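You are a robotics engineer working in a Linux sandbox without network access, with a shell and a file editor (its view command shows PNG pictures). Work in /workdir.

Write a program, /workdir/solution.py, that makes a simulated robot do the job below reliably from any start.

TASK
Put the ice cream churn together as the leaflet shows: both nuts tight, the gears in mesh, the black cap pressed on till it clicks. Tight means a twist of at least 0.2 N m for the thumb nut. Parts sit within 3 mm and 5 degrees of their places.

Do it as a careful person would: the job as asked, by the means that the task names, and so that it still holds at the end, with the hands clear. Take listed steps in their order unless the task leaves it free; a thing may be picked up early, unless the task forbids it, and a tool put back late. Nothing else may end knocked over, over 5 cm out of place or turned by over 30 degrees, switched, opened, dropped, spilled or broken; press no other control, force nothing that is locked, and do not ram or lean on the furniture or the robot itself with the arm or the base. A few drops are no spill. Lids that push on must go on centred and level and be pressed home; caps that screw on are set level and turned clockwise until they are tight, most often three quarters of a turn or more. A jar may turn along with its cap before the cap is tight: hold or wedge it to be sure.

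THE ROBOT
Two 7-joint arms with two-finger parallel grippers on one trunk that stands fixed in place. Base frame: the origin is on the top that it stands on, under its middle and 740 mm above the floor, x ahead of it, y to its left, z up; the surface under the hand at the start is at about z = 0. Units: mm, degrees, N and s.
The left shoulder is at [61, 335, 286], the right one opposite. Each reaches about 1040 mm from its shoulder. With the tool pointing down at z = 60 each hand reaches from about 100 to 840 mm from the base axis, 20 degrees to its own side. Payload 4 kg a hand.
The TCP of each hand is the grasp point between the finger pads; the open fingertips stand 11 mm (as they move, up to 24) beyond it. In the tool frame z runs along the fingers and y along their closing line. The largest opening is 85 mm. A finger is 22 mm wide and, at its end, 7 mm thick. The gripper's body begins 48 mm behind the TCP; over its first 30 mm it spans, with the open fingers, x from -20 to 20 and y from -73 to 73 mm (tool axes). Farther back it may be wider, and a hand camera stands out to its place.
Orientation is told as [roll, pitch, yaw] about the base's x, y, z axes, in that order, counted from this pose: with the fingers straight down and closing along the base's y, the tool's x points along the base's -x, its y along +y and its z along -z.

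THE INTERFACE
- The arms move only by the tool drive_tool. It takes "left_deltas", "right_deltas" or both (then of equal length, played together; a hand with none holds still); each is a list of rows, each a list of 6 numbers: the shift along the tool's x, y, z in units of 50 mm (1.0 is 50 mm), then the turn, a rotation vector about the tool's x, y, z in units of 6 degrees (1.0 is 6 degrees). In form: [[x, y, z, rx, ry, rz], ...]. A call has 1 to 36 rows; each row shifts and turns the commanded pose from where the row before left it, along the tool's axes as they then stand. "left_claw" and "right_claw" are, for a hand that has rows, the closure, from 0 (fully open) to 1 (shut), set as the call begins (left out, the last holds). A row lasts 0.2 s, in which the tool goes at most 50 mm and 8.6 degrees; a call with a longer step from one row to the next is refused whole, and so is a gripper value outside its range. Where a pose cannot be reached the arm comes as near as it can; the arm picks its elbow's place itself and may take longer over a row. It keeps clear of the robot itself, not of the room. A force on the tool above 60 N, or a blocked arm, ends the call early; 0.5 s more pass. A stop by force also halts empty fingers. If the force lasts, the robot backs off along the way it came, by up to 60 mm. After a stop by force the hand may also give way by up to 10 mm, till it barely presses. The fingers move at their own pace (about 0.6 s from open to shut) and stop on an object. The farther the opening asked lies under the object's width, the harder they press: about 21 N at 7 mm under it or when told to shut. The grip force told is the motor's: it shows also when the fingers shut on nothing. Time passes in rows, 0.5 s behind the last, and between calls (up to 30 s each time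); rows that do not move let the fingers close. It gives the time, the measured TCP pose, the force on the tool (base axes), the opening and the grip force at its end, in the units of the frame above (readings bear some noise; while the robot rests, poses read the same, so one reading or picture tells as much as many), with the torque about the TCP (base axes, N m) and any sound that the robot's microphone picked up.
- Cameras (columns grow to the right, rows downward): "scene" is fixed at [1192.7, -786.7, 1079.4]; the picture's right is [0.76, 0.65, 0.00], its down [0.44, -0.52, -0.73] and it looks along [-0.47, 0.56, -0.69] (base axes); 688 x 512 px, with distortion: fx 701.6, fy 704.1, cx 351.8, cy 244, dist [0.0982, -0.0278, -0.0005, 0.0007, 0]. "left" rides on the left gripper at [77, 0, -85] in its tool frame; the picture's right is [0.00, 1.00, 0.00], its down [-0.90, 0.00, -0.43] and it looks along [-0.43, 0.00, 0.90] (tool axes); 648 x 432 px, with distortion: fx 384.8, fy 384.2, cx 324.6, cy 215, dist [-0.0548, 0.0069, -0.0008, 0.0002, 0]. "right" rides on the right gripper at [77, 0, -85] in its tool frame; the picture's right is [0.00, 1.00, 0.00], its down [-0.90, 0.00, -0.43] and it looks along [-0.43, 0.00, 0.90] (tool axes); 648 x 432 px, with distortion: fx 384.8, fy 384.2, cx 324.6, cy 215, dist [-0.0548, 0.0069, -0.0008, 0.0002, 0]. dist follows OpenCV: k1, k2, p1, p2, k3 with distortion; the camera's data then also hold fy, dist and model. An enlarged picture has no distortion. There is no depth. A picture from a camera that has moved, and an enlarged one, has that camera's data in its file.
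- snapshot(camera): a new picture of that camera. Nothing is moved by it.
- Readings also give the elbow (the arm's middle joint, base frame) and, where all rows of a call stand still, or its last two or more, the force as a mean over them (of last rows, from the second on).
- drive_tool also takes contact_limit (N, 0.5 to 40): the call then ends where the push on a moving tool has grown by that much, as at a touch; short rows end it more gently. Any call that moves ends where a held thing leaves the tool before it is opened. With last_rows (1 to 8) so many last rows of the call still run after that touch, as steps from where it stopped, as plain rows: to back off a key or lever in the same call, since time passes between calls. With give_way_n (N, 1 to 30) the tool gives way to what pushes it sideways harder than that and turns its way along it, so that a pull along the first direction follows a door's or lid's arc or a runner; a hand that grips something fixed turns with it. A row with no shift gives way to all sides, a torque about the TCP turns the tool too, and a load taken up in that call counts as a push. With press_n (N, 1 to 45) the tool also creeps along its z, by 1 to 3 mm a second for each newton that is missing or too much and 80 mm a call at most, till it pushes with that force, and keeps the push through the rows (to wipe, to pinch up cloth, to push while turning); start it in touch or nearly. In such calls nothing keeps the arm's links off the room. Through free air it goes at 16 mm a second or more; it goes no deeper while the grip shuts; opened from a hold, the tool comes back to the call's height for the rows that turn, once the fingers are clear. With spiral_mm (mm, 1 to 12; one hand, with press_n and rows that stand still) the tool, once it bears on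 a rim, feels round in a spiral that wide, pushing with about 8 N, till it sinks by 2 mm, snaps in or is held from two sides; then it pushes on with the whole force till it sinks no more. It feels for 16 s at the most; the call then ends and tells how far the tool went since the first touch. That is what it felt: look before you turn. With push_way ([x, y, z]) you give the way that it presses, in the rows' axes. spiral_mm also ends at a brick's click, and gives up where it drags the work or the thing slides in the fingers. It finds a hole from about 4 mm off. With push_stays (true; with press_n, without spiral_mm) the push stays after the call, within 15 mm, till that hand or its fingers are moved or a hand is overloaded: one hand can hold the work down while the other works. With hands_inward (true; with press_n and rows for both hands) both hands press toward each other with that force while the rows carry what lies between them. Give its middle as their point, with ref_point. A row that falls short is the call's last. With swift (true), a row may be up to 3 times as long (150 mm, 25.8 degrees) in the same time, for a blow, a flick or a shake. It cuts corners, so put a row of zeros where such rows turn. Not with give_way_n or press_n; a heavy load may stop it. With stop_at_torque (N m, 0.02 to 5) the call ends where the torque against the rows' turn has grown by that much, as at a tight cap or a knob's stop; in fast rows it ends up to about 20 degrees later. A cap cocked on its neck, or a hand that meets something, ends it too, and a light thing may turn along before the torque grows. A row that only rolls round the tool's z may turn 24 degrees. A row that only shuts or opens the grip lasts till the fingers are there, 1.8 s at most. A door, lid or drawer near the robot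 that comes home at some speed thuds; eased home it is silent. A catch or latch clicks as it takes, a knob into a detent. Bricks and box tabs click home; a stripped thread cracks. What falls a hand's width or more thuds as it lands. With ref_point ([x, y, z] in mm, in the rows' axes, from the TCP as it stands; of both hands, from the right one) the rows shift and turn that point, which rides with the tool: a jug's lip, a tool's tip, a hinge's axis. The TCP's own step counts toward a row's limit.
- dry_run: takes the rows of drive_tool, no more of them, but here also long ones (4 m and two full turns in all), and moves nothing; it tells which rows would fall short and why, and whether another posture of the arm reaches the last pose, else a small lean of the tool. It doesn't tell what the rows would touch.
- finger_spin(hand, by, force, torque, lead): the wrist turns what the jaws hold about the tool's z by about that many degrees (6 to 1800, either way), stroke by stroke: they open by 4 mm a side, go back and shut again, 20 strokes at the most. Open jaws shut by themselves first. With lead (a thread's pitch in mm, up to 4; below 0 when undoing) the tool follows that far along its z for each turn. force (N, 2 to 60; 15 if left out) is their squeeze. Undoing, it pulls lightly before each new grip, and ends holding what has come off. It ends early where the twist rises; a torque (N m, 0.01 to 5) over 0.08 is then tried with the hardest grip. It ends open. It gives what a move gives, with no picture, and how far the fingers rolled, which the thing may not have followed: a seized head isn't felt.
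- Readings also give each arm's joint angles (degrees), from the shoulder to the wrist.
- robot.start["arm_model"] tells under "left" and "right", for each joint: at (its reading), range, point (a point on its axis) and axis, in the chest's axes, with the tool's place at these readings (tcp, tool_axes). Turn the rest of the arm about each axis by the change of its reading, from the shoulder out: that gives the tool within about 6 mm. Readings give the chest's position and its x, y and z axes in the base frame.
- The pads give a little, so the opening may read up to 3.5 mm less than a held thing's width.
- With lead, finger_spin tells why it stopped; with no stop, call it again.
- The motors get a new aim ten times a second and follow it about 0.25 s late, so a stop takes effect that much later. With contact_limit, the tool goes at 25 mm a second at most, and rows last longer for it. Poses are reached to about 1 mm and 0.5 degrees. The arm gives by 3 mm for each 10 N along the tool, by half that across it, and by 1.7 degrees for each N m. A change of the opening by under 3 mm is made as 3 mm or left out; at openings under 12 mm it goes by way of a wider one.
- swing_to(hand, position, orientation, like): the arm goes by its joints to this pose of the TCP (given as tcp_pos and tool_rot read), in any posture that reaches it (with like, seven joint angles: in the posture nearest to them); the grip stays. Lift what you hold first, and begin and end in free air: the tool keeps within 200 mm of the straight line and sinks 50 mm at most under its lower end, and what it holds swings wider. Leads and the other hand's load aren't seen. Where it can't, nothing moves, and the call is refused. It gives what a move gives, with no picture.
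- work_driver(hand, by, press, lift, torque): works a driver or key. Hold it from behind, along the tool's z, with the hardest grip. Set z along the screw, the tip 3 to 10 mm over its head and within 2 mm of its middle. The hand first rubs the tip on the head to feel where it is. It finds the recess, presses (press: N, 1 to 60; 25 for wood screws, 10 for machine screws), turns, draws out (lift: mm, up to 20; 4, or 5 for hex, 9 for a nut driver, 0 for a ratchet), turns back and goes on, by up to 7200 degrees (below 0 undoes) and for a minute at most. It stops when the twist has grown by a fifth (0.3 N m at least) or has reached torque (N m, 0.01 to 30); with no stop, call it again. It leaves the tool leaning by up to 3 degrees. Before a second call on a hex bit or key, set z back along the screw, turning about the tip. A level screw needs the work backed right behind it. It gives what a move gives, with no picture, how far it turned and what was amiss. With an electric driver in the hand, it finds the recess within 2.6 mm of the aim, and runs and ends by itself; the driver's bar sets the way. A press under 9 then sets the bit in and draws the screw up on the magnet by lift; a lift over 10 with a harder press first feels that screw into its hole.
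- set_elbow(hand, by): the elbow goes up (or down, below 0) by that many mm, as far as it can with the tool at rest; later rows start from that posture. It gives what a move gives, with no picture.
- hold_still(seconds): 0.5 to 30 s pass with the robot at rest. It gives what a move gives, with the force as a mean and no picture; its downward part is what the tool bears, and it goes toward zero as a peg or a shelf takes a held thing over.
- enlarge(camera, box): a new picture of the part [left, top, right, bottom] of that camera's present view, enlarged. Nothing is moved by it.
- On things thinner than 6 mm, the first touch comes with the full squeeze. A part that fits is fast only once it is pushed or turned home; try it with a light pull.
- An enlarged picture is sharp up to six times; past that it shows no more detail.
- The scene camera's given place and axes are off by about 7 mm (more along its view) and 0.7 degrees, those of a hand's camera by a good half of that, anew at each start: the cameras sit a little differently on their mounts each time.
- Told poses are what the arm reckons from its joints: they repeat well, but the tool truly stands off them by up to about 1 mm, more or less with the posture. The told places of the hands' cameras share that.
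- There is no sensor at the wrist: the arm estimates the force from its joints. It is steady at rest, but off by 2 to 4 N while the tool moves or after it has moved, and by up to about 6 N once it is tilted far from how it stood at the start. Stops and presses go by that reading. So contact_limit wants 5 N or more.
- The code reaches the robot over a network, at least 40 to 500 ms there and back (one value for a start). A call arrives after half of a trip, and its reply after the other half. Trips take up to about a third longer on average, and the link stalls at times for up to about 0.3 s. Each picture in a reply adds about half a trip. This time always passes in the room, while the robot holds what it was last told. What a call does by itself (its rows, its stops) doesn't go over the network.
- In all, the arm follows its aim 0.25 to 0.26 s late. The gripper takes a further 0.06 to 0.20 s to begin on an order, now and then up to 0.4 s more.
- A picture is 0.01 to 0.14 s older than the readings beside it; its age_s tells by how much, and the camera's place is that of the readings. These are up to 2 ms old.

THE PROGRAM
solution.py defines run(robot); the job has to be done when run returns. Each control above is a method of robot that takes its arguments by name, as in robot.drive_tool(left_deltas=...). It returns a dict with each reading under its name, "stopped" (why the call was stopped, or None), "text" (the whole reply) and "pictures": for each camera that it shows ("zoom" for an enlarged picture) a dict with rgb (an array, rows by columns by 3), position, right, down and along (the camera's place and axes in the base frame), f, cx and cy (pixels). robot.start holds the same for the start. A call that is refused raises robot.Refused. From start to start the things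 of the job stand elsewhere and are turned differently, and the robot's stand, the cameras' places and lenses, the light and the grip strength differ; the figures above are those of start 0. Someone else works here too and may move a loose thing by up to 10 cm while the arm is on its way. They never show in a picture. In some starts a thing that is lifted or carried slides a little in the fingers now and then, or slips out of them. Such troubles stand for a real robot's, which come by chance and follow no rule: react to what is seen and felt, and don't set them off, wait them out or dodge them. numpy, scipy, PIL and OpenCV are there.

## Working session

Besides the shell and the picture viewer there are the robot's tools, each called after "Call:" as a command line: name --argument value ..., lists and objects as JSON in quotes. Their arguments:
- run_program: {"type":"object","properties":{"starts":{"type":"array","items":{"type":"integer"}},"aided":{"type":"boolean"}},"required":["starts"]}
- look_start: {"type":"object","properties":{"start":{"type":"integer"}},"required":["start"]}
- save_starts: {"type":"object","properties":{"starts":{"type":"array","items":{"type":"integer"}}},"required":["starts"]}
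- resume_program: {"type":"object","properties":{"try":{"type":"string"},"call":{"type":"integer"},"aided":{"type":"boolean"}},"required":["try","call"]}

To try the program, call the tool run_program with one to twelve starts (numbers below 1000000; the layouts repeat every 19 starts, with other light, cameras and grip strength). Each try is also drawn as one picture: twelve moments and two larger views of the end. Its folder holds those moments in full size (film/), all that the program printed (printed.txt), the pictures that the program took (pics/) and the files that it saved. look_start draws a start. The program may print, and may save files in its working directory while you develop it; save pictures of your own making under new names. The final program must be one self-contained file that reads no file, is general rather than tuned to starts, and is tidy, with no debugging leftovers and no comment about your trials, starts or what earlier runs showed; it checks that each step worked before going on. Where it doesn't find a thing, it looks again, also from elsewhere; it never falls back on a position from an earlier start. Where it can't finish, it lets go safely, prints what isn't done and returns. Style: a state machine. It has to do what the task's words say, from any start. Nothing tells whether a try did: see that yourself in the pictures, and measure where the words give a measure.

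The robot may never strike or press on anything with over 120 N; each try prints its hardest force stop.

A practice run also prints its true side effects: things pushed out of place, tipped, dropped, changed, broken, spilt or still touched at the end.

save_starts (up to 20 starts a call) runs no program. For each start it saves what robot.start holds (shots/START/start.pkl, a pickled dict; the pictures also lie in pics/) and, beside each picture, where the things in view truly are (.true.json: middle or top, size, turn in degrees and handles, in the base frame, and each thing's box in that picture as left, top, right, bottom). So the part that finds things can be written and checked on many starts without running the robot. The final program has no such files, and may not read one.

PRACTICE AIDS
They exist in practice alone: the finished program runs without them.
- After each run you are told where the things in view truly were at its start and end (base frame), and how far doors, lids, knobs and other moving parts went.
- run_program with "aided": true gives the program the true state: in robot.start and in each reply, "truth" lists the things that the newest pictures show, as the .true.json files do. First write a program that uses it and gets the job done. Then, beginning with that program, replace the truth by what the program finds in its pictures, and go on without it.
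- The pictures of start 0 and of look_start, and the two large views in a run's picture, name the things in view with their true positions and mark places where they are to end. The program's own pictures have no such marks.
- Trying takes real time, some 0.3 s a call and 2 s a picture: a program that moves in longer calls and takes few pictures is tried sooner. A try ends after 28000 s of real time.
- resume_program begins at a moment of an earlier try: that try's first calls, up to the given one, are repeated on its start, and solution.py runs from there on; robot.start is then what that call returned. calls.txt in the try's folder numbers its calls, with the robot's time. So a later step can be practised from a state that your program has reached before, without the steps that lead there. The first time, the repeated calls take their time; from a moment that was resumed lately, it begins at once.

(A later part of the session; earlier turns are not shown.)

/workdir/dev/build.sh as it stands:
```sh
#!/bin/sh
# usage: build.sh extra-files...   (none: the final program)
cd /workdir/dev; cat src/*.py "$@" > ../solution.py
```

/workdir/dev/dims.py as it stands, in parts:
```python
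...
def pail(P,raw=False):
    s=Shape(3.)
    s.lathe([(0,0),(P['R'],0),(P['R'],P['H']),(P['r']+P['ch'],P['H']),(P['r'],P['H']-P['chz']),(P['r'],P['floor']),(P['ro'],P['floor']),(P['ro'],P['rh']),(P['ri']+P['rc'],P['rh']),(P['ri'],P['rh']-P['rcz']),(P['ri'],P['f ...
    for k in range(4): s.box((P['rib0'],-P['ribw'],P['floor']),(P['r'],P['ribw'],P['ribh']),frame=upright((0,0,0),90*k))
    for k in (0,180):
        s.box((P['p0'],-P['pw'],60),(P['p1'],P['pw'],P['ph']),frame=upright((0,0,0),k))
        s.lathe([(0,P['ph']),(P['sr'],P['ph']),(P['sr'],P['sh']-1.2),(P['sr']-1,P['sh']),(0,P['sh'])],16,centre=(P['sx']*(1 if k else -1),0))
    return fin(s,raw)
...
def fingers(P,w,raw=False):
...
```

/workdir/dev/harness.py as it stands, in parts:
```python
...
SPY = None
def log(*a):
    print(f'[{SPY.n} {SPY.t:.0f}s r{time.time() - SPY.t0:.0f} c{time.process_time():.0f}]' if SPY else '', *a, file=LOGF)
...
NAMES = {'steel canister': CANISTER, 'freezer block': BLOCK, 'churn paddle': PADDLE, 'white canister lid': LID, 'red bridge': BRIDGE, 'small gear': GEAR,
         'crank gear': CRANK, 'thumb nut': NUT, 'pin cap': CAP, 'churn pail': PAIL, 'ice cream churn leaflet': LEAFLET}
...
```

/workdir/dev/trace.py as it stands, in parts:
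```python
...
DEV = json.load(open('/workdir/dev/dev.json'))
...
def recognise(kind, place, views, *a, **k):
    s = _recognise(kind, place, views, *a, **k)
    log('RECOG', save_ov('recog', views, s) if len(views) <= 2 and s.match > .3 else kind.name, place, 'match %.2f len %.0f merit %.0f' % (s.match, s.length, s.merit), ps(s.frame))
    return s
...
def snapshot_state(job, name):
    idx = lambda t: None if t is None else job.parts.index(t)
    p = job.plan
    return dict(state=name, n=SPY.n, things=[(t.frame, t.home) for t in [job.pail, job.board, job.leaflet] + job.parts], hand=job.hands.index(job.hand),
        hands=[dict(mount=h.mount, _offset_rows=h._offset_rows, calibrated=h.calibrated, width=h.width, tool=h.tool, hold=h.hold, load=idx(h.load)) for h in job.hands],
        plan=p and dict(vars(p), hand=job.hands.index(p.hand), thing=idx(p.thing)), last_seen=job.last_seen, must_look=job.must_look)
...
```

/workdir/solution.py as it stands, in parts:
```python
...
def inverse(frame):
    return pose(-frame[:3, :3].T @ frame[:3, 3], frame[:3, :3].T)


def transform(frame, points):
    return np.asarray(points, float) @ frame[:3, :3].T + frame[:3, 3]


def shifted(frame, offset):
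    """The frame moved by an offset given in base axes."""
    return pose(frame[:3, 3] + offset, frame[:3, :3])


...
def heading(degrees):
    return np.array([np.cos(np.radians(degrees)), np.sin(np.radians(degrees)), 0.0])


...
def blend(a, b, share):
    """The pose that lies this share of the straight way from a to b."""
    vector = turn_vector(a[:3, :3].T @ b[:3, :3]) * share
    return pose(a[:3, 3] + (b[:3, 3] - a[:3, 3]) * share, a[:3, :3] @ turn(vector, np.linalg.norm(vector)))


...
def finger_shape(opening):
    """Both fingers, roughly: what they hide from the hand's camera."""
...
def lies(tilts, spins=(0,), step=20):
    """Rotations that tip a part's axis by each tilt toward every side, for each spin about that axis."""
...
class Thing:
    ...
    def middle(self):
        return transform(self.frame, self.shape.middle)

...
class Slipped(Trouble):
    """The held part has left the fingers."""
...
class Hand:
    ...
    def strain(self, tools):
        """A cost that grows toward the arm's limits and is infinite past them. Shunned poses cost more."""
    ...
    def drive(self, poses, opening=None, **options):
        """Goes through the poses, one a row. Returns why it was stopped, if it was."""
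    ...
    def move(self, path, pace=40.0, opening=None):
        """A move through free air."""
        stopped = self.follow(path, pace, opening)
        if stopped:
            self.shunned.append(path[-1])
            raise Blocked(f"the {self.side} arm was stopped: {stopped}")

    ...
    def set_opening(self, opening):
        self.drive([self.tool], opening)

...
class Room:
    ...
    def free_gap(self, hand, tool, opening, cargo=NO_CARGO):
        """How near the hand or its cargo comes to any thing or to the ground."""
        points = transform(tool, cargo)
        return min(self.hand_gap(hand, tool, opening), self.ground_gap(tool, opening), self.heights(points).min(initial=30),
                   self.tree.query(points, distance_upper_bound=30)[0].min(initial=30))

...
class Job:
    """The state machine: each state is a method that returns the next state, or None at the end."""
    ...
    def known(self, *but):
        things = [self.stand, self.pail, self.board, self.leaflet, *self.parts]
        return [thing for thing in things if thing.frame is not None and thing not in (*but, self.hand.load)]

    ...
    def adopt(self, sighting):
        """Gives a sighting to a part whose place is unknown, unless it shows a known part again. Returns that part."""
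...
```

View /tmp/a.png

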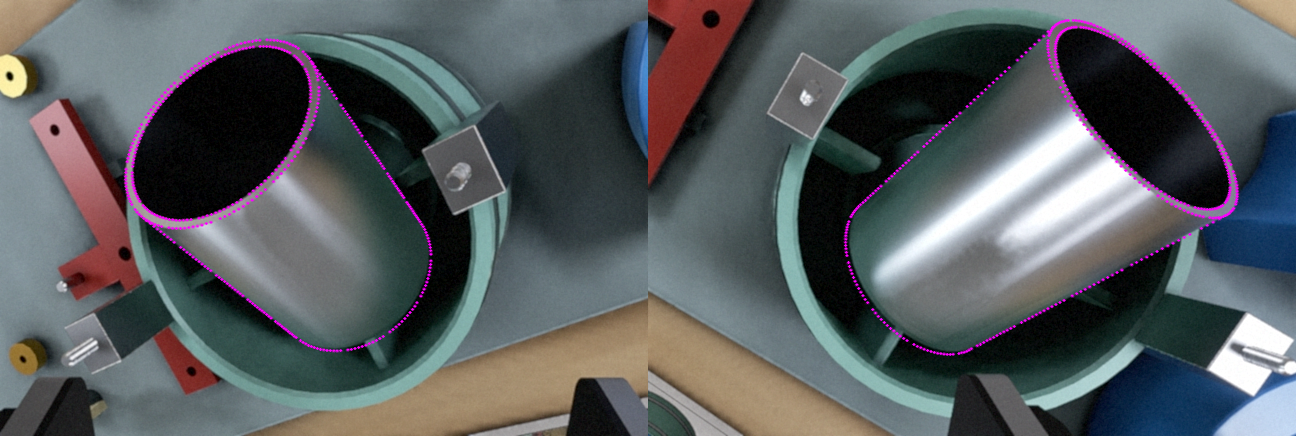

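```bash
cd /workdir/dev; cat > churn.py <<'E'


# ---- DEV: drops over the churn
import re
START = int(re.search(r'start(\d+)', os.getcwd() + ' start0')[1])
SCHEDULE = list(DEV['schedule'][START % len(DEV['schedule'])])   # indices in the order of going in
LAST = [None]
def churn_drop(job):
    p, h = job.plan, job.hand
    rnd = np.random.default_rng([DEV.get('seed', 0), START, SPY.n])
    room, cargo = job.room(), h.cargo()
    for _ in range(200):
        place = job.pail.frame[:3, 3] + heading(rnd.uniform(0, 360)) * rnd.uniform(0, 1) ** .5 * DEV.get('wide', 50)
        offset = (place - transform(h.tool @ h.hold, p.thing.shape.middle)) * (1, 1, 0) + Z * rnd.uniform(0, DEV.get('rise', 10))
        tool = shifted(h.tool, offset)
        if 14 < np.linalg.norm(offset[:2]) and np.isfinite(h.strain(tool)) and all(room.free_gap(h, blend(h.tool, tool, s), h.width, cargo) > 6 for s in (.3, .6, 1)): break
    else: return
    log('DROP', p.thing.kind.name, offset)
    h.move([tool], 20.)
    load, h.load = h.load, None
    h.set_opening(min(p.width + 15, 85)); h.drive([h.tool] * 3); h.load = load
    LAST[0] = load; TRUE[0] = None
    raise Slipped('forced drop')
_align = Job.align
def align(self):
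    step = sum(t.home for t in self.parts)
    if step in SCHEDULE:
        SCHEDULE.remove(step); churn_drop(self)
    return _align(self)
Job.align = align
TRUE = [None]; SAMPLES = [0]
def note_truth(job, kind):
    for t in SPY.truth or ():
        if NAMES.get(t['name']) is kind and all(np.linalg.norm(np.array(t['centre']) - o.middle()) > 12 for o in job.known() if o.kind is kind):
            TRUE[0] = t
    return TRUE[0]
pack = lambda v: dict(rgb=v.rgb, f=v.focal, cx=v.centre[0], cy=v.centre[1], tool=v.tool, mount=inverse(v.tool) @ v.frame, fingers=v.fingers[0] is finger_shape(0) or v.fingers[0] is finger_shape(1))
_close_views, CLOSE = Job.close_views, []
def close_views(self, place, *a):
    views = _close_views(self, place, *a); CLOSE.append((place, views)); return views
Job.close_views = close_views
_wide_view = Job.wide_view
def wide_view(self, *a):
    view = _wide_view(self, *a)
    if LAST[0] and LAST[0].frame is None: note_truth(self, LAST[0].kind)
    return view
Job.wide_view = wide_view
_find_aloft = Job.find_aloft
def find_aloft(self, kind, views, tried):
    state, true = snapshot_state(self, 'survey'), TRUE[0] if LAST[0] and LAST[0].kind is kind else None
    CLOSE.clear()
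    found = _find_aloft(self, kind, views, tried)
    local = None if true is None else transform(inverse(self.pail.frame), true['centre'])
    aloft = local is not None and np.linalg.norm(local[:2]) < 110 and local[2] > 30
    part = next((p for p, (f, _) in zip(self.parts, state['things'][3:]) if f is None and p.frame is not None), None)
    log('ALOFT', kind.name, 'views', len(views), 'true', local, true and true['tilt'], 'seed miss', CLOSE and true and CLOSE[0][0] - true['centre'], 'found', found, part and true and part.middle() - true['centre'])
    if aloft and not found and len(views) >= 6:
        place = np.array(true['centre'], float)
        close = self.close_views(place, kind.shape.radius * 1.25 + 3)
        s = recognise(kind, place, close, 6, lies(range(0, 181, 15), kind.spins, 15))
        found = s.match > .33 and self.adopt(s) is not None
        log('CHEAT', found); print('CHEAT', kind.name, found)
    if CLOSE:
        SAMPLES[0] += 1
        pickle.dump(dict(state=state, kind=kind.name, true=true, aloft=aloft, wide=[pack(v) for v in views], close=[(p, [pack(v) for v in c]) for p, c in CLOSE]), open('sample_%d_%d.pkl' % (SPY.n, SAMPLES[0]), 'wb'))
    return found
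Job.find_aloft = find_aloft
_choose = Job.choose
def choose(self):
    if LAST[0] and LAST[0].frame is not None and TRUE[0]:
        local = transform(inverse(self.pail.frame), TRUE[0]['centre'])
        log('REFOUND', LAST[0].kind.name, 'true', local, TRUE[0]['tilt'], 'miss', LAST[0].middle() - TRUE[0]['centre'])
        print('REFOUND', LAST[0].kind.name, np.round(local), TRUE[0]['tilt'], round(float(np.linalg.norm(LAST[0].middle() - TRUE[0]['centre']))))
        TRUE[0] = None
    if LAST[0] and LAST[0].home:
        LAST[0] = None
        if not SCHEDULE: print('HOME'); return None
    return _choose(self)
Job.choose = choose
for _n in ('align', 'choose'): getattr(Job, _n).__name__ = _n
E
cat > dev.json <<'E'
{"max_setbacks":7,"max_time":1750,"go_on":false,"wide":50,"rise":10,
"schedule":[[0,1,2,3,4,5],[0,1,2,3,4,5],[0,2,3,4,5,6],[1,3,4,5,6,7],[4,5,6,7,8],[5,6,7,8,9],[6,7,8,9,10],[7,8,9,10,11],[8,9,10,11],[8,9,11,12],[10,11,12],[9,11,12]]}
E
./build.sh harness.py trace.py churn.py; cp dev.json ../dev.json; python3 -m pyflakes ../solution.py 2>/dev/null | head; python3 -c "import ast;ast.parse(open('/workdir/solution.py').read())"; grep -n "Job, name\|setattr" trace.py; ls -la ../runs/026_start222/ov | head -3
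```

```text
69:    f = getattr(Job, name)
96:    g.__name__ = name; setattr(Job, name, g)
total 8
drwxr-xr-x 2 agent agent 4096 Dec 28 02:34 .
drwxr-xr-x 5 agent agent 4096 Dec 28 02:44 ..
```

```bash
cd /workdir/dev; sed -i "s/os.getcwd() + ' start0'/os.getcwd() + ' start%d' % os.getpid()/" churn.py; ./build.sh harness.py trace.py churn.py; grep -n "^START" ../solution.py
```

```text
2501:START = int(re.search(r'start(\d+)', os.getcwd() + ' start%d' % os.getpid())[1])
```

Call:
run_program --starts '[400,401,402,403,404,405,406,407,408,409,410,411]' --aided true

```text
start 400: the program ran to its end; ended at 1581 s after 443 calls; force stops 0; side effects: none; picture: runs/027_start400/film.png
truly, at the start (base frame, mm): steel canister middle [538.0, -373.0, 66.0], turned 58.0 degrees; freezer block middle [655.0, -105.0, 64.0], turned -90.0 degrees; freezer block middle [655.0, -193.0, 64.0], turned 90.0 degrees; freezer block middle [515.0, -115.0, 64.0], turned 90.0 degrees; freezer block middle [490.0, -227.0, 64.0], turned 175.0 degrees; churn paddle middle [495.0, 310.0, 94.0], turned 90.0 degrees; white canister lid middle [683.0, -298.0, 25.0], turned -141.0 degrees; red bridge middle [580.0, 221.0, 36.0], turned 0.0 degrees; small gear middle [717.0, 296.0, 22.0], turned -90.0 degrees; crank gear middle [556.0, 348.0, 31.0], turned 95.0 degrees; thumb nut middle [739.0, 404.0, 10.0], turned -154.0 degrees; thumb nut middle [641.0, 459.0, 12.0], turned 4.0 degrees; pin cap middle [439.0, 307.0, 20.0], turned 118.0 degrees; churn pail middle [550.0, 45.0, 95.0], turned 90.0 degrees; ice cream churn leaflet middle [279.0, 16.0, 133.0], turned 83.0 degrees; ice cream churn board middle [580.0, 45.0, 17.0], turned 90.0 degrees
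truly, at the end (base frame, mm): steel canister middle [551.0, 45.0, 79.0], turned 121.0 degrees; freezer block middle [589.0, 84.0, 74.0], turned 45.0 degrees; freezer block middle [589.0, 5.0, 74.0], turned -45.0 degrees; freezer block middle [510.0, 84.0, 74.0], turned 136.0 degrees; freezer block middle [510.0, 6.0, 74.0], turned -136.0 degrees; churn paddle middle [548.0, 49.0, 107.0], turned 57.0 degrees; white canister lid middle [639.0, 381.0, 25.0], turned -159.0 degrees; red bridge middle [580.0, 221.0, 36.0], turned 0.0 degrees; small gear middle [717.0, 296.0, 22.0], turned -90.0 degrees; crank gear middle [556.0, 348.0, 31.0], turned 95.0 degrees; thumb nut middle [739.0, 404.0, 10.0], turned -154.0 degrees; thumb nut middle [641.0, 459.0, 12.0], turned 4.0 degrees; pin cap middle [439.0, 307.0, 20.0], turned 118.0 degrees; churn pail middle [550.0, 45.0, 95.0], turned 90.0 degrees; yellow t-shirt middle [272.0, -559.0, 33.0], its own corners (two of the hem, then the upper outer ends) [[287.0, -515.0, 1.0], [291.0, -570.0, 1.0], [291.0, -658.0, 1.0], [220.0, -514.0, 1.0]], the middle of its top edge [270.0, -589.0, 57.0], 19% lying open; ice cream churn board middle [580.0, 45.0, 17.0], turned 90.0 degrees
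align: forced drop
REFOUND freezer block [  83. -121.   20.] 90 2
align: forced drop
REFOUND paddle [ 18.  22. 182.] 0 10
align: forced drop
REFOUND lid [-39.  10. 144.] 20 1
align: the paddle isn't where it was
align: the paddle isn't where it was
align: the paddle isn't where it was
align: the paddle isn't where it was
REFOUND lid [ 318. -111.   14.] 0 1
align: the paddle isn't where it was
approach: the lid isn't where it was
REFOUND lid [336. -88.  14.] 0 1
align: the paddle isn't where it was
Not done: lid, bridge, thumb nut, thumb nut, small gear, crank gear, black cap

start 401: the program ran to its end; ended at 1751 s after 470 calls; force stops 0; side effects: ices lid is still touched; picture: runs/027_start401/film.png
truly, at the start (base frame, mm): steel canister middle [480.0, -292.0, 69.0], turned -15.0 degrees; freezer block middle [655.0, -105.0, 64.0], turned -90.0 degrees; freezer block middle [676.0, -214.0, 64.0], turned -106.0 degrees; freezer block middle [515.0, -115.0, 64.0], turned 90.0 degrees; freezer block middle [515.0, -183.0, 64.0], turned -90.0 degrees; churn paddle middle [495.0, 310.0, 94.0], turned 90.0 degrees; white canister lid middle [705.0, -322.0, 25.0], turned -86.0 degrees; red bridge middle [580.0, 221.0, 36.0], turned 0.0 degrees; small gear middle [760.0, 206.0, 12.0], turned -125.0 degrees; crank gear middle [727.0, 428.0, 31.0], turned 165.0 degrees; thumb nut middle [672.0, 61.0, 19.0], turned 136.0 degrees; thumb nut middle [722.0, 352.0, 19.0], turned -98.0 degrees; pin cap middle [550.0, 278.0, 20.0], turned 100.0 degrees; ice cream churn leaflet middle [301.0, -61.0, 133.0], turned 86.0 degrees; churn pail middle [550.0, 45.0, 95.0], turned 90.0 degrees; ice cream churn board middle [580.0, 45.0, 17.0], turned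 90.0 degrees
truly, at the end (base frame, mm): steel canister middle [550.0, 45.0, 79.0], turned 15.0 degrees; freezer block middle [589.0, 85.0, 74.0], turned 45.0 degrees; freezer block middle [510.0, 6.0, 74.0], turned -135.0 degrees; freezer block middle [510.0, 84.0, 74.0], turned 134.0 degrees; freezer block middle [590.0, 6.0, 74.0], turned -45.0 degrees; churn paddle middle [555.0, 44.0, 107.0], turned 49.0 degrees; white canister lid middle [551.0, 44.0, 220.0], turned -128.0 degrees; red bridge middle [580.0, 221.0, 36.0], turned 0.0 degrees; small gear middle [760.0, 206.0, 12.0], turned -125.0 degrees; crank gear middle [727.0, 428.0, 31.0], turned 165.0 degrees; thumb nut middle [672.0, 61.0, 19.0], turned 136.0 degrees; thumb nut middle [722.0, 352.0, 19.0], turned -98.0 degrees; pin cap middle [550.0, 278.0, 20.0], turned 99.0 degrees; churn pail middle [550.0, 45.0, 95.0], turned 90.0 degrees; ice cream churn board middle [580.0, 45.0, 17.0], turned 90.0 degrees; ice cream churn leaflet middle [301.0, -61.0, 133.0], turned 86.0 degrees
align: forced drop
REFOUND paddle [-11. -31. 182.] 0 3
align: forced drop
REFOUND lid [112.  87.  23.] 17 1
align: the paddle isn't where it was
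align: the paddle isn't where it was
align: the paddle isn't where it was
align: the paddle isn't where it was
align: the paddle isn't where it was
align: the paddle isn't where it was
align: the paddle isn't where it was
Not done: lid, bridge, thumb nut, thumb nut, small gear, crank gear, black cap

start 402: the simulator could not run this start; take another

start 403: the simulator could not run this start; take another

start 404: the program ran to its end; ended at 1784 s after 392 calls; force stops 0; side effects: none; picture: runs/027_start404/film.png
truly, at the start (base frame, mm): steel canister middle [452.0, -389.0, 63.0], turned -57.0 degrees; freezer block middle [605.0, -105.0, 64.0], turned -90.0 degrees; freezer block middle [605.0, -193.0, 64.0], turned 90.0 degrees; freezer block middle [465.0, -115.0, 64.0], turned 90.0 degrees; freezer block middle [465.0, -183.0, 64.0], turned -90.0 degrees; churn paddle middle [445.0, 310.0, 94.0], turned 90.0 degrees; white canister lid middle [636.0, -318.0, 25.0], turned 48.0 degrees; red bridge middle [530.0, 221.0, 36.0], turned 0.0 degrees; small gear middle [453.0, 454.0, 17.0], turned -34.0 degrees; crank gear middle [578.0, 317.0, 31.0], turned -44.0 degrees; thumb nut middle [677.0, 211.0, 19.0], turned 119.0 degrees; thumb nut middle [394.0, 400.0, 19.0], turned 170.0 degrees; pin cap middle [676.0, 383.0, 20.0], turned 43.0 degrees; ice cream churn leaflet middle [197.0, 45.0, 133.0], turned 94.0 degrees; churn pail middle [500.0, 45.0, 95.0], turned 90.0 degrees; ice cream churn board middle [530.0, 45.0, 17.0], turned 90.0 degrees
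truly, at the end (base frame, mm): steel canister middle [499.0, 46.0, 79.0], turned 8.0 degrees; freezer block middle [540.0, 84.0, 74.0], turned 45.0 degrees; freezer block middle [460.0, 5.0, 74.0], turned -135.0 degrees; freezer block middle [460.0, 84.0, 74.0], turned 136.0 degrees; freezer block middle [540.0, 6.0, 74.0], turned -45.0 degrees; churn paddle middle [499.0, 46.0, 108.0], turned 60.0 degrees; white canister lid middle [499.0, 45.0, 143.0], turned 104.0 degrees; red bridge middle [478.0, 45.0, 176.0], turned 90.0 degrees; small gear middle [564.0, 48.0, 116.0], turned -90.0 degrees; crank gear middle [578.0, 317.0, 31.0], turned -44.0 degrees; thumb nut middle [499.0, 133.0, 178.0], turned 76.0 degrees; thumb nut middle [499.0, -43.0, 178.0], turned 96.0 degrees; pin cap middle [676.0, 383.0, 20.0], turned 43.0 degrees; churn pail middle [499.0, 45.0, 95.0], turned 90.0 degrees; ice cream churn board middle [530.0, 45.0, 17.0], turned 90.0 degrees
align: forced drop
REFOUND thumb nut [ -9.  24. 169.] 0 2
align: forced drop
REFOUND thumb nut [ 38.   2. 168.] 0 2
align: forced drop
REFOUND small gear [  4. -60. 106.] 122 2
drag: no hand could take the small gear as it lay
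REFOUND small gear [  4. -62. 106.] 123 3
drag: no hand could take the small gear as it lay
REFOUND small gear [  3. -66. 105.] 130 2
Not done: small gear, crank gear, black cap

start 405: the program did not end by itself; ended at 142 s after 42 calls; force stops 0; side effects: none; picture: runs/027_start405/film.png
truly, at the start (base frame, mm): steel canister middle [385.0, -375.0, 69.0], turned -175.0 degrees; freezer block middle [555.0, -155.0, 64.0], turned -90.0 degrees; freezer block middle [555.0, -243.0, 64.0], turned 90.0 degrees; freezer block middle [415.0, -165.0, 64.0], turned 90.0 degrees; freezer block middle [375.0, -262.0, 64.0], turned -147.0 degrees; churn paddle middle [395.0, 260.0, 94.0], turned 90.0 degrees; white canister lid middle [622.0, -348.0, 25.0], turned 84.0 degrees; red bridge middle [480.0, 171.0, 36.0], turned 0.0 degrees; small gear middle [625.0, 289.0, 22.0], turned -171.0 degrees; crank gear middle [550.0, 270.0, 31.0], turned 90.0 degrees; thumb nut middle [384.0, 355.0, 19.0], turned 89.0 degrees; thumb nut middle [534.0, 409.0, 12.0], turned -175.0 degrees; pin cap middle [483.0, 351.0, 20.0], turned 71.0 degrees; churn pail middle [450.0, -5.0, 95.0], turned 90.0 degrees; ice cream churn leaflet middle [207.0, 64.0, 133.0], turned 92.0 degrees; ice cream churn board middle [480.0, -5.0, 17.0], turned 90.0 degrees
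truly, at the end (base frame, mm): steel canister middle [385.0, -375.0, 69.0], turned -175.0 degrees; freezer block middle [555.0, -155.0, 64.0], turned -90.0 degrees; freezer block middle [555.0, -243.0, 64.0], turned 90.0 degrees; freezer block middle [415.0, -165.0, 64.0], turned 90.0 degrees; freezer block middle [375.0, -262.0, 64.0], turned -147.0 degrees; churn paddle middle [395.0, 260.0, 94.0], turned 90.0 degrees; white canister lid middle [622.0, -348.0, 25.0], turned 84.0 degrees; red bridge middle [480.0, 171.0, 36.0], turned 0.0 degrees; small gear middle [625.0, 289.0, 22.0], turned -171.0 degrees; crank gear middle [550.0, 270.0, 31.0], turned 90.0 degrees; thumb nut middle [384.0, 355.0, 19.0], turned 89.0 degrees; thumb nut middle [534.0, 409.0, 12.0], turned -175.0 degrees; pin cap middle [483.0, 351.0, 20.0], turned 71.0 degrees; yellow t-shirt middle [172.0, -609.0, 33.0], its own corners (two of the hem, then the upper outer ends) [[187.0, -565.0, 1.0], [191.0, -620.0, 1.0], [191.0, -708.0, 1.0], [120.0, -564.0, 1.0]], the middle of its top edge [170.0, -639.0, 57.0], 19% lying open

start 406: the simulator could not run this start; take another

start 407: the simulator could not run this start; take another

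start 408: the program ran to its end; ended at 1806 s after 414 calls; force stops 0; side effects: none; picture: runs/027_start408/film.png
truly, at the start (base frame, mm): steel canister middle [215.0, -211.0, 69.0], turned -49.0 degrees; freezer block middle [495.0, -148.0, 64.0], turned -135.0 degrees; freezer block middle [433.0, -211.0, 64.0], turned 45.0 degrees; freezer block middle [389.0, -57.0, 64.0], turned 45.0 degrees; freezer block middle [321.0, -88.0, 64.0], turned 36.0 degrees; churn paddle middle [675.0, 258.0, 94.0], turned 45.0 degrees; white canister lid middle [357.0, -320.0, 25.0], turned -108.0 degrees; red bridge middle [672.0, 135.0, 36.0], turned -45.0 degrees; small gear middle [498.0, 170.0, 22.0], turned 168.0 degrees; crank gear middle [817.0, 250.0, 31.0], turned 14.0 degrees; thumb nut middle [593.0, 253.0, 19.0], turned -32.0 degrees; thumb nut middle [712.0, 398.0, 12.0], turned 37.0 degrees; pin cap middle [698.0, 235.0, 20.0], turned -159.0 degrees; ice cream churn leaflet middle [379.0, 255.0, 133.0], turned 48.0 degrees; churn pail middle [527.0, 32.0, 95.0], turned 45.0 degrees; ice cream churn board middle [548.0, 11.0, 17.0], turned 45.0 degrees
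truly, at the end (base frame, mm): steel canister middle [527.0, 32.0, 79.0], turned 127.0 degrees; freezer block middle [469.0, 32.0, 74.0], turned 180.0 degrees; freezer block middle [527.0, 87.0, 74.0], turned 90.0 degrees; freezer block middle [584.0, 31.0, 74.0], turned -1.0 degrees; freezer block middle [528.0, -25.0, 74.0], turned -90.0 degrees; churn paddle middle [526.0, 96.0, 134.0], turned 9.0 degrees; white canister lid middle [357.0, -320.0, 25.0], turned -108.0 degrees; red bridge middle [672.0, 135.0, 36.0], turned -45.0 degrees; small gear middle [498.0, 170.0, 22.0], turned 168.0 degrees; crank gear middle [817.0, 250.0, 31.0], turned 14.0 degrees; thumb nut middle [593.0, 253.0, 19.0], turned -32.0 degrees; thumb nut middle [712.0, 398.0, 12.0], turned 37.0 degrees; pin cap middle [698.0, 235.0, 20.0], turned -159.0 degrees; ice cream churn leaflet middle [371.0, 262.0, 133.0], turned 45.0 degrees; churn pail middle [527.0, 32.0, 95.0], turned 45.0 degrees; ice cream churn board middle [548.0, 11.0, 17.0], turned 45.0 degrees
align: forced drop
REFOUND canister [ -8.  12. 107.] 44 1
align: forced drop
REFOUND freezer block [-17. -45. 131.] 92 197
approach: the freezer block has been moved
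REFOUND freezer block [-17. -45. 131.] 92 2
align: forced drop
REFOUND freezer block [-190.  122.   13.] 90 1
align: forced drop
REFOUND freezer block [ 18.  20. 177.] 0 2
align: forced drop
REFOUND freezer block [-34.  34. 135.] 98 116
drag: no hand could take the freezer block as it lay
REFOUND freezer block [-34.  34. 135.] 98 1
align: forced drop
REFOUND paddle [ 44.  47. 123.] 122 1
Not done: paddle, lid, bridge, thumb nut, thumb nut, small gear, crank gear, black cap

start 409: the program ran to its end; ended at 1911 s after 386 calls; force stops 0; side effects: ices block3 on the floor; picture: runs/027_start409/film.png
truly, at the start (base frame, mm): steel canister middle [474.0, -334.0, 69.0], turned -60.0 degrees; freezer block middle [630.0, -111.0, 64.0], turned 83.0 degrees; freezer block middle [596.0, -219.0, 64.0], turned 92.0 degrees; freezer block middle [465.0, -115.0, 64.0], turned 90.0 degrees; freezer block middle [415.0, -194.0, 64.0], turned -104.0 degrees; churn paddle middle [445.0, 310.0, 94.0], turned 90.0 degrees; white canister lid middle [610.0, -313.0, 25.0], turned 86.0 degrees; red bridge middle [530.0, 221.0, 36.0], turned 0.0 degrees; small gear middle [349.0, 378.0, 12.0], turned 88.0 degrees; crank gear middle [554.0, 323.0, 31.0], turned -141.0 degrees; thumb nut middle [654.0, 68.0, 19.0], turned 66.0 degrees; thumb nut middle [636.0, 479.0, 8.0], turned -26.0 degrees; pin cap middle [679.0, 211.0, 20.0], turned 69.0 degrees; churn pail middle [500.0, 45.0, 95.0], turned 90.0 degrees; ice cream churn leaflet middle [247.0, 6.0, 133.0], turned 91.0 degrees; ice cream churn board middle [530.0, 45.0, 17.0], turned 90.0 degrees
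truly, at the end (base frame, mm): steel canister middle [499.0, 44.0, 79.0], turned 67.0 degrees; freezer block middle [540.0, 86.0, 74.0], turned 43.0 degrees; freezer block middle [459.0, 6.0, 74.0], turned -136.0 degrees; freezer block middle [461.0, 84.0, 74.0], turned 135.0 degrees; churn paddle middle [445.0, 310.0, 94.0], turned 90.0 degrees; white canister lid middle [610.0, -313.0, 25.0], turned 86.0 degrees; red bridge middle [530.0, 221.0, 36.0], turned 0.0 degrees; small gear middle [349.0, 378.0, 12.0], turned 88.0 degrees; crank gear middle [554.0, 323.0, 31.0], turned -141.0 degrees; thumb nut middle [654.0, 68.0, 19.0], turned 66.0 degrees; thumb nut middle [636.0, 479.0, 8.0], turned -26.0 degrees; pin cap middle [679.0, 211.0, 20.0], turned 69.0 degrees; churn pail middle [500.0, 45.0, 95.0], turned 90.0 degrees; ice cream churn board middle [530.0, 45.0, 17.0], turned 90.0 degrees; ice cream churn leaflet middle [247.0, 6.0, 133.0], turned 91.0 degrees; yellow t-shirt middle [222.0, -559.0, 33.0], its own corners (two of the hem, then the upper outer ends) [[237.0, -515.0, 1.0], [241.0, -570.0, 1.0], [241.0, -658.0, 1.0], [170.0, -514.0, 1.0]], the middle of its top edge [220.0, -589.0, 57.0], 19% lying open
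align: forced drop
REFOUND canister [-11.  13. 109.] 44 2
align: forced drop
align: forced drop
REFOUND freezer block [-118. -432. -732.] 90 998
drag: no hand could take the freezer block as it lay
REFOUND freezer block [-118. -432. -733.] 90 918
drag: no hand could take the freezer block as it lay
REFOUND freezer block [-118. -432. -733.] 90 938
approach: the freezer block isn't where it was
REFOUND freezer block [-118. -432. -733.] 90 937
approach: the freezer block isn't where it was
REFOUND freezer block [-118. -432. -733.] 90 938
drag: no hand could take the freezer block as it lay
REFOUND freezer block [-118. -432. -733.] 90 955
Not done: freezer block, paddle, lid, bridge, thumb nut, thumb nut, small gear, crank gear, black cap

start 410: the simulator could not run this start; take another

start 411: the simulator could not run this start; take another
```

```bash
cd /workdir/runs; for d in 027_start*; do echo "$d $(ls $d | wc -l) $(ls $d/sample* 2>/dev/null | wc -l) $(tail -1 $d/log.txt 2>/dev/null| cut -c1-110) $(stat -c %y $d/log.txt 2>/dev/null | cut -c12-19)"; done; cat 027_start405/printed.txt; dmesg 2>/dev/null | tail -5; df -h /workdir | tail -1; grep -h "ALOFT\|CHEAT\|DROP" 027_start*/log.txt | cut -c1-200
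```

```text
027_start400 201 2 [443 1580s r3883 c404] END 03:54:19
027_start401 228 1 [470 1751s r4472 c457] END 04:02:29
027_start402 16 0 [39 133s r600 c80] RECOG 010_39_recog_thumbnut [685.67 359.33  20.  ] match 0.73 len 224 merit 174 (684.3 352. 02:59:24
027_start403 17 0 [50 140s r687 c90] RECOG 011_50_recog_thumbnut [755.33 209.    20.  ] match 0.75 len 333 merit 265 (762.8 216. 02:59:58
027_start404 191 5 [392 1783s r4633 c452] END 04:05:52
027_start405 20 0 [41 142s r474 c78]     drive_tool {'left_deltas': 8, 'left_claw': 0.0} [579.4, 407.1, 244.5] [-0.2, 0.1, 180.0 02:55:53
027_start406 16 0 [42 145s r649 c87] RECOG thumb nut [726.   355.67  20.  ] match 0.30 len 94 merit -39 (738.5 351.0 14.3 yaw 87 02:59:34
027_start407 16 0 [38 132s r610 c74] RECOG 010_38_recog_thumbnut [546.33 359.33  20.  ] match 0.87 len 255 merit 232 (546.0 359. 02:59:47
027_start408 155 6 [414 1805s r4742 c1111] END 04:07:43
027_start409 146 20 [386 1910s r5906 c2041] END 04:26:20
027_start410 17 0 [53 164s r701 c86] RECOG 011_53_recog_thumbnut [484. 220.  20.] match 0.86 len 247 merit 223 (480.0 218.7 11.8 02:59:39
027_start411 14 0 [37 135s r603 c74] RECOG thumb nut [700.33 399.67  20.  ] match 0.28 len 115 merit -66 (700.7 399.8 30.6 yaw - 02:59:44
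/dev/vda        252G  9.8G   72G  13% /
[149 555s r1823 c177] DROP freezer block [-56.68 -39.5    4.09]
[229 857s r2324 c224] DROP paddle [-22.71  18.18   2.54]
[256 992s r2616 c320] ALOFT paddle views 3 true [ 18.38  22.04 181.93] 0 seed miss [ -5.99 -18.42 -33.93] found True [-0.73 -1.23 -9.78]
[287 1116s r2852 c334] DROP lid [ -6.73 -40.39   7.85]
[302 1164s r2959 c349] ALOFT lid views 3 true [-38.6    9.93 143.93] 20 seed miss [ -3.99 -10.42   4.07] found True [-0.9   0.29  0.13]
[173 636s r1990 c183] DROP paddle [20.76 -8.96  1.28]
[208 828s r2415 c306] ALOFT paddle views 3 true [-10.79 -30.69 182.07] 0 seed miss [-10.68 -13.17 -14.07] found True [-0.97 -0.02  3.32]
[239 958s r2615 c319] DROP lid [-18.94  20.64   8.23]
[241 844s r2322 c206] DROP thumb nut [-27.56  81.08   9.5 ]
[256 895s r2422 c230] ALOFT thumb nut views 3 true [ -8.5   24.23 168.62] 0 seed miss [-2.83 -0.31  2.38] found True [-1.9   0.6  -0.89]
[293 1199s r3152 c238] DROP thumb nut [ -3.85 -49.18   8.59]
[308 1246s r3262 c260] ALOFT thumb nut views 3 true [ 38.02   1.98 168.19] 0 seed miss [-3.76  0.99  2.81] found True [-1.63  0.56 -0.54]
[345 1548s r4008 c267] DROP small gear [41.9  -5.93  0.12]
[360 1595s r4113 c285] ALOFT small gear views 3 true [  3.82 -60.37 106.31] 122 seed miss [-0.37  2.15  7.69] found True [-1.62  0.08 -0.08]
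[376 1688s r4344 c366] ALOFT small gear views 3 true [  3.82 -62.37 106.31] 123 seed miss [0.63 2.15 4.69] found True [-0.07 -1.82 -1.98]
[392 1783s r4633 c452] ALOFT small gear views 3 true [  2.82 -66.37 105.31] 130 seed miss [ 5.63  0.15 -3.31] found True [-0.22 -2.28 -0.88]
[68 212s r1144 c139] DROP canister [ 11.94 -20.08   2.49]
[84 291s r1297 c174] ALOFT canister views 3 true [ -7.9   12.38 106.7 ] 44 seed miss [14.34 -3.18 13.3 ] found True [-1.02 -0.89  0.43]
[115 400s r1498 c192] DROP freezer block [ 17.89 -47.36   7.87]
[151 620s r1979 c373] ALOFT freezer block views 3 true [-16.53 -44.77 130.95] 92 seed miss [ 37.13  34.5  -76.95] found False None
[158 694s r2226 c499] ALOFT freezer block views 4 true [-16.53 -44.77 130.95] 92 seed miss [28.33 34.5   2.25] found True [-0.67 -0.26 -1.63]
[191 829s r2414 c513] DROP freezer block [13.85 -2.64  9.65]
[251 1052s r2878 c591] DROP freezer block [ 0.67 84.48  9.94]
[267 1144s r3181 c724] ALOFT freezer block views 3 true [ 17.96  20.33 176.95] 0 seed miss [-29.16  25.73 -26.15] found True [ 1.3  -0.42  1.12]
[317 1357s r3588 c771] DROP freezer block [-48.36 -11.98   4.02]
[345 1520s r4092 c1004] ALOFT freezer block views 3 true [-34.23  34.3  134.7 ] 98 seed miss [ 8.85 35.11  7.3 ] found True [-0.7   0.52 -0.37]
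[392 1691s r4435 c1026] DROP paddle [-30.24  22.5    1.38]
[414 1805s r4742 c1111] ALOFT paddle views 3 true [ 44.07  46.72 123.14] 122 seed miss [-22.31 -12.2    0.86] found True [-1.15 -0.52 -0.66]
[61 240s r1195 c142] DROP canister [ 7.03 15.07  6.1 ]
[82 341s r1390 c185] ALOFT canister views 3 true [-10.7   13.4  109.02] 44 seed miss [13.37 10.74 10.98] found True [ 0.07  1.77 -0.44]
[112 452s r1602 c199] DROP freezer block [-2.2  34.23  0.29]
[123 490s r1677 c213] ALOFT freezer block views 3 true [-119.08 -431.96 -732.51] 90 seed miss [] found False None
[125 499s r1691 c214] ALOFT freezer block views 4 true [-119.08 -431.96 -732.51] 90 seed miss [] found False None
[127 506s r1703 c215] ALOFT freezer block views 5 true [-119.08 -431.96 -732.51] 90 seed miss [] found False None
[130 519s r1725 c217] ALOFT freezer block views 6 true [-119.08 -431.96 -732.51] 90 seed miss [] found False None
[132 531s r1746 c220] ALOFT freezer block views 7 true [-119.08 -431.96 -732.51] 90 seed miss [] found False None
[134 540s r1762 c222] ALOFT freezer block views 8 true [-119.08 -431.96 -732.51] 90 seed miss [] found False None
[136 548s r1776 c224] ALOFT freezer block views 9 true [-119.08 -431.96 -732.51] 90 seed miss [] found False None
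[166 665s r2008 c246] DROP freezer block [17.27 33.19  0.98]
[181 748s r2277 c369] ALOFT freezer block views 3 true [-118.18 -431.74 -732.42] 90 seed miss [-440.5   105.13  848.02] found True [-443.64  103.25  888.  ]
[185 785s r2463 c479] ALOFT freezer block views 3 true [-118.18 -431.74 -732.42] 90 seed miss [-475.7   135.93  931.62] found True [-455.14  111.89  910.55]
[240 1003s r2964 c601] ALOFT freezer block views 3 true [-118.22 -432.26 -732.68] 90 seed miss [-489.3   109.98  852.68] found False None
[247 1048s r3129 c687] ALOFT freezer block views 4 true [-118.22 -432.26 -732.68] 90 seed miss [-502.5   114.38  901.08] found False None
[254 1092s r3275 c748] ALOFT freezer block views 5 true [-118.22 -432.26 -732.68] 90 seed miss [-476.1   131.98  804.28] found False None
[261 1144s r3433 c821] ALOFT freezer block views 6 true [-118.22 -432.26 -732.68] 90 seed miss [-458.5    70.38  826.28] found False None
[268 1190s r3570 c890] ALOFT freezer block views 7 true [-118.22 -432.26 -732.68] 90 seed miss [-480.5   105.58  830.68] found False None
[271 1229s r3615 c891] ALOFT freezer block views 8 true [-118.22 -432.26 -732.68] 90 seed miss [] found False None
[278 1252s r3736 c964] ALOFT freezer block views 9 true [-118.22 -432.26 -732.68] 90 seed miss [-476.1   149.58  839.48] found False None
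[285 1302s r3896 c1036] ALOFT freezer block views 10 true [-118.22 -432.26 -732.68] 90 seed miss [-388.1   149.58  826.28] found False None
[288 1341s r3950 c1037] ALOFT freezer block views 11 true [-118.22 -432.26 -732.68] 90 seed miss [] found False None
[294 1359s r4052 c1097] ALOFT freezer block views 12 true [-118.22 -432.26 -732.68] 90 seed miss [-462.9    79.18  804.28] found True [-474.62   80.7   781.91]
[307 1432s r4267 c1187] ALOFT freezer block views 3 true [-118.22 -432.26 -732.68] 90 seed miss [-480.5   118.78  821.88] found True [-485.15   84.98  797.79]
[323 1514s r4576 c1343] ALOFT freezer block views 3 true [-118.22 -432.26 -732.68] 90 seed miss [-480.5   118.78  821.88] found True [-485.51   84.49  797.44]
[339 1599s r4916 c1518] ALOFT freezer block views 3 true [-118.22 -432.26 -732.68] 90 seed miss [-480.5   118.78  821.88] found True [-486.34   86.49  797.66]
[351 1670s r5180 c1668] ALOFT freezer block views 3 true [-118.22 -432.26 -732.68] 90 seed miss [-480.5   118.78  821.88] found False None
[358 1719s r5344 c1762] ALOFT freezer block views 4 true [-118.22 -432.26 -732.68] 90 seed miss [-471.7    87.98  861.48] found False None
[365 1765s r5465 c1813] ALOFT freezer block views 5 true [-118.22 -432.26 -732.68] 90 seed miss [-471.7   145.18  795.48] found False None
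[372 1811s r5615 c1891] ALOFT freezer block views 6 true [-118.22 -432.26 -732.68] 90 seed miss [-388.1   145.18  826.28] found False None
[379 1860s r5761 c1965] ALOFT freezer block views 7 true [-118.22 -432.26 -732.68] 90 seed miss [-471.7    83.58  839.48] found False None
[386 1910s r5906 c2041] ALOFT freezer block views 8 true [-118.22 -432.26 -732.68] 90 seed miss [-462.9    74.78  830.68] found True [-492.17  103.29  811.75]
```

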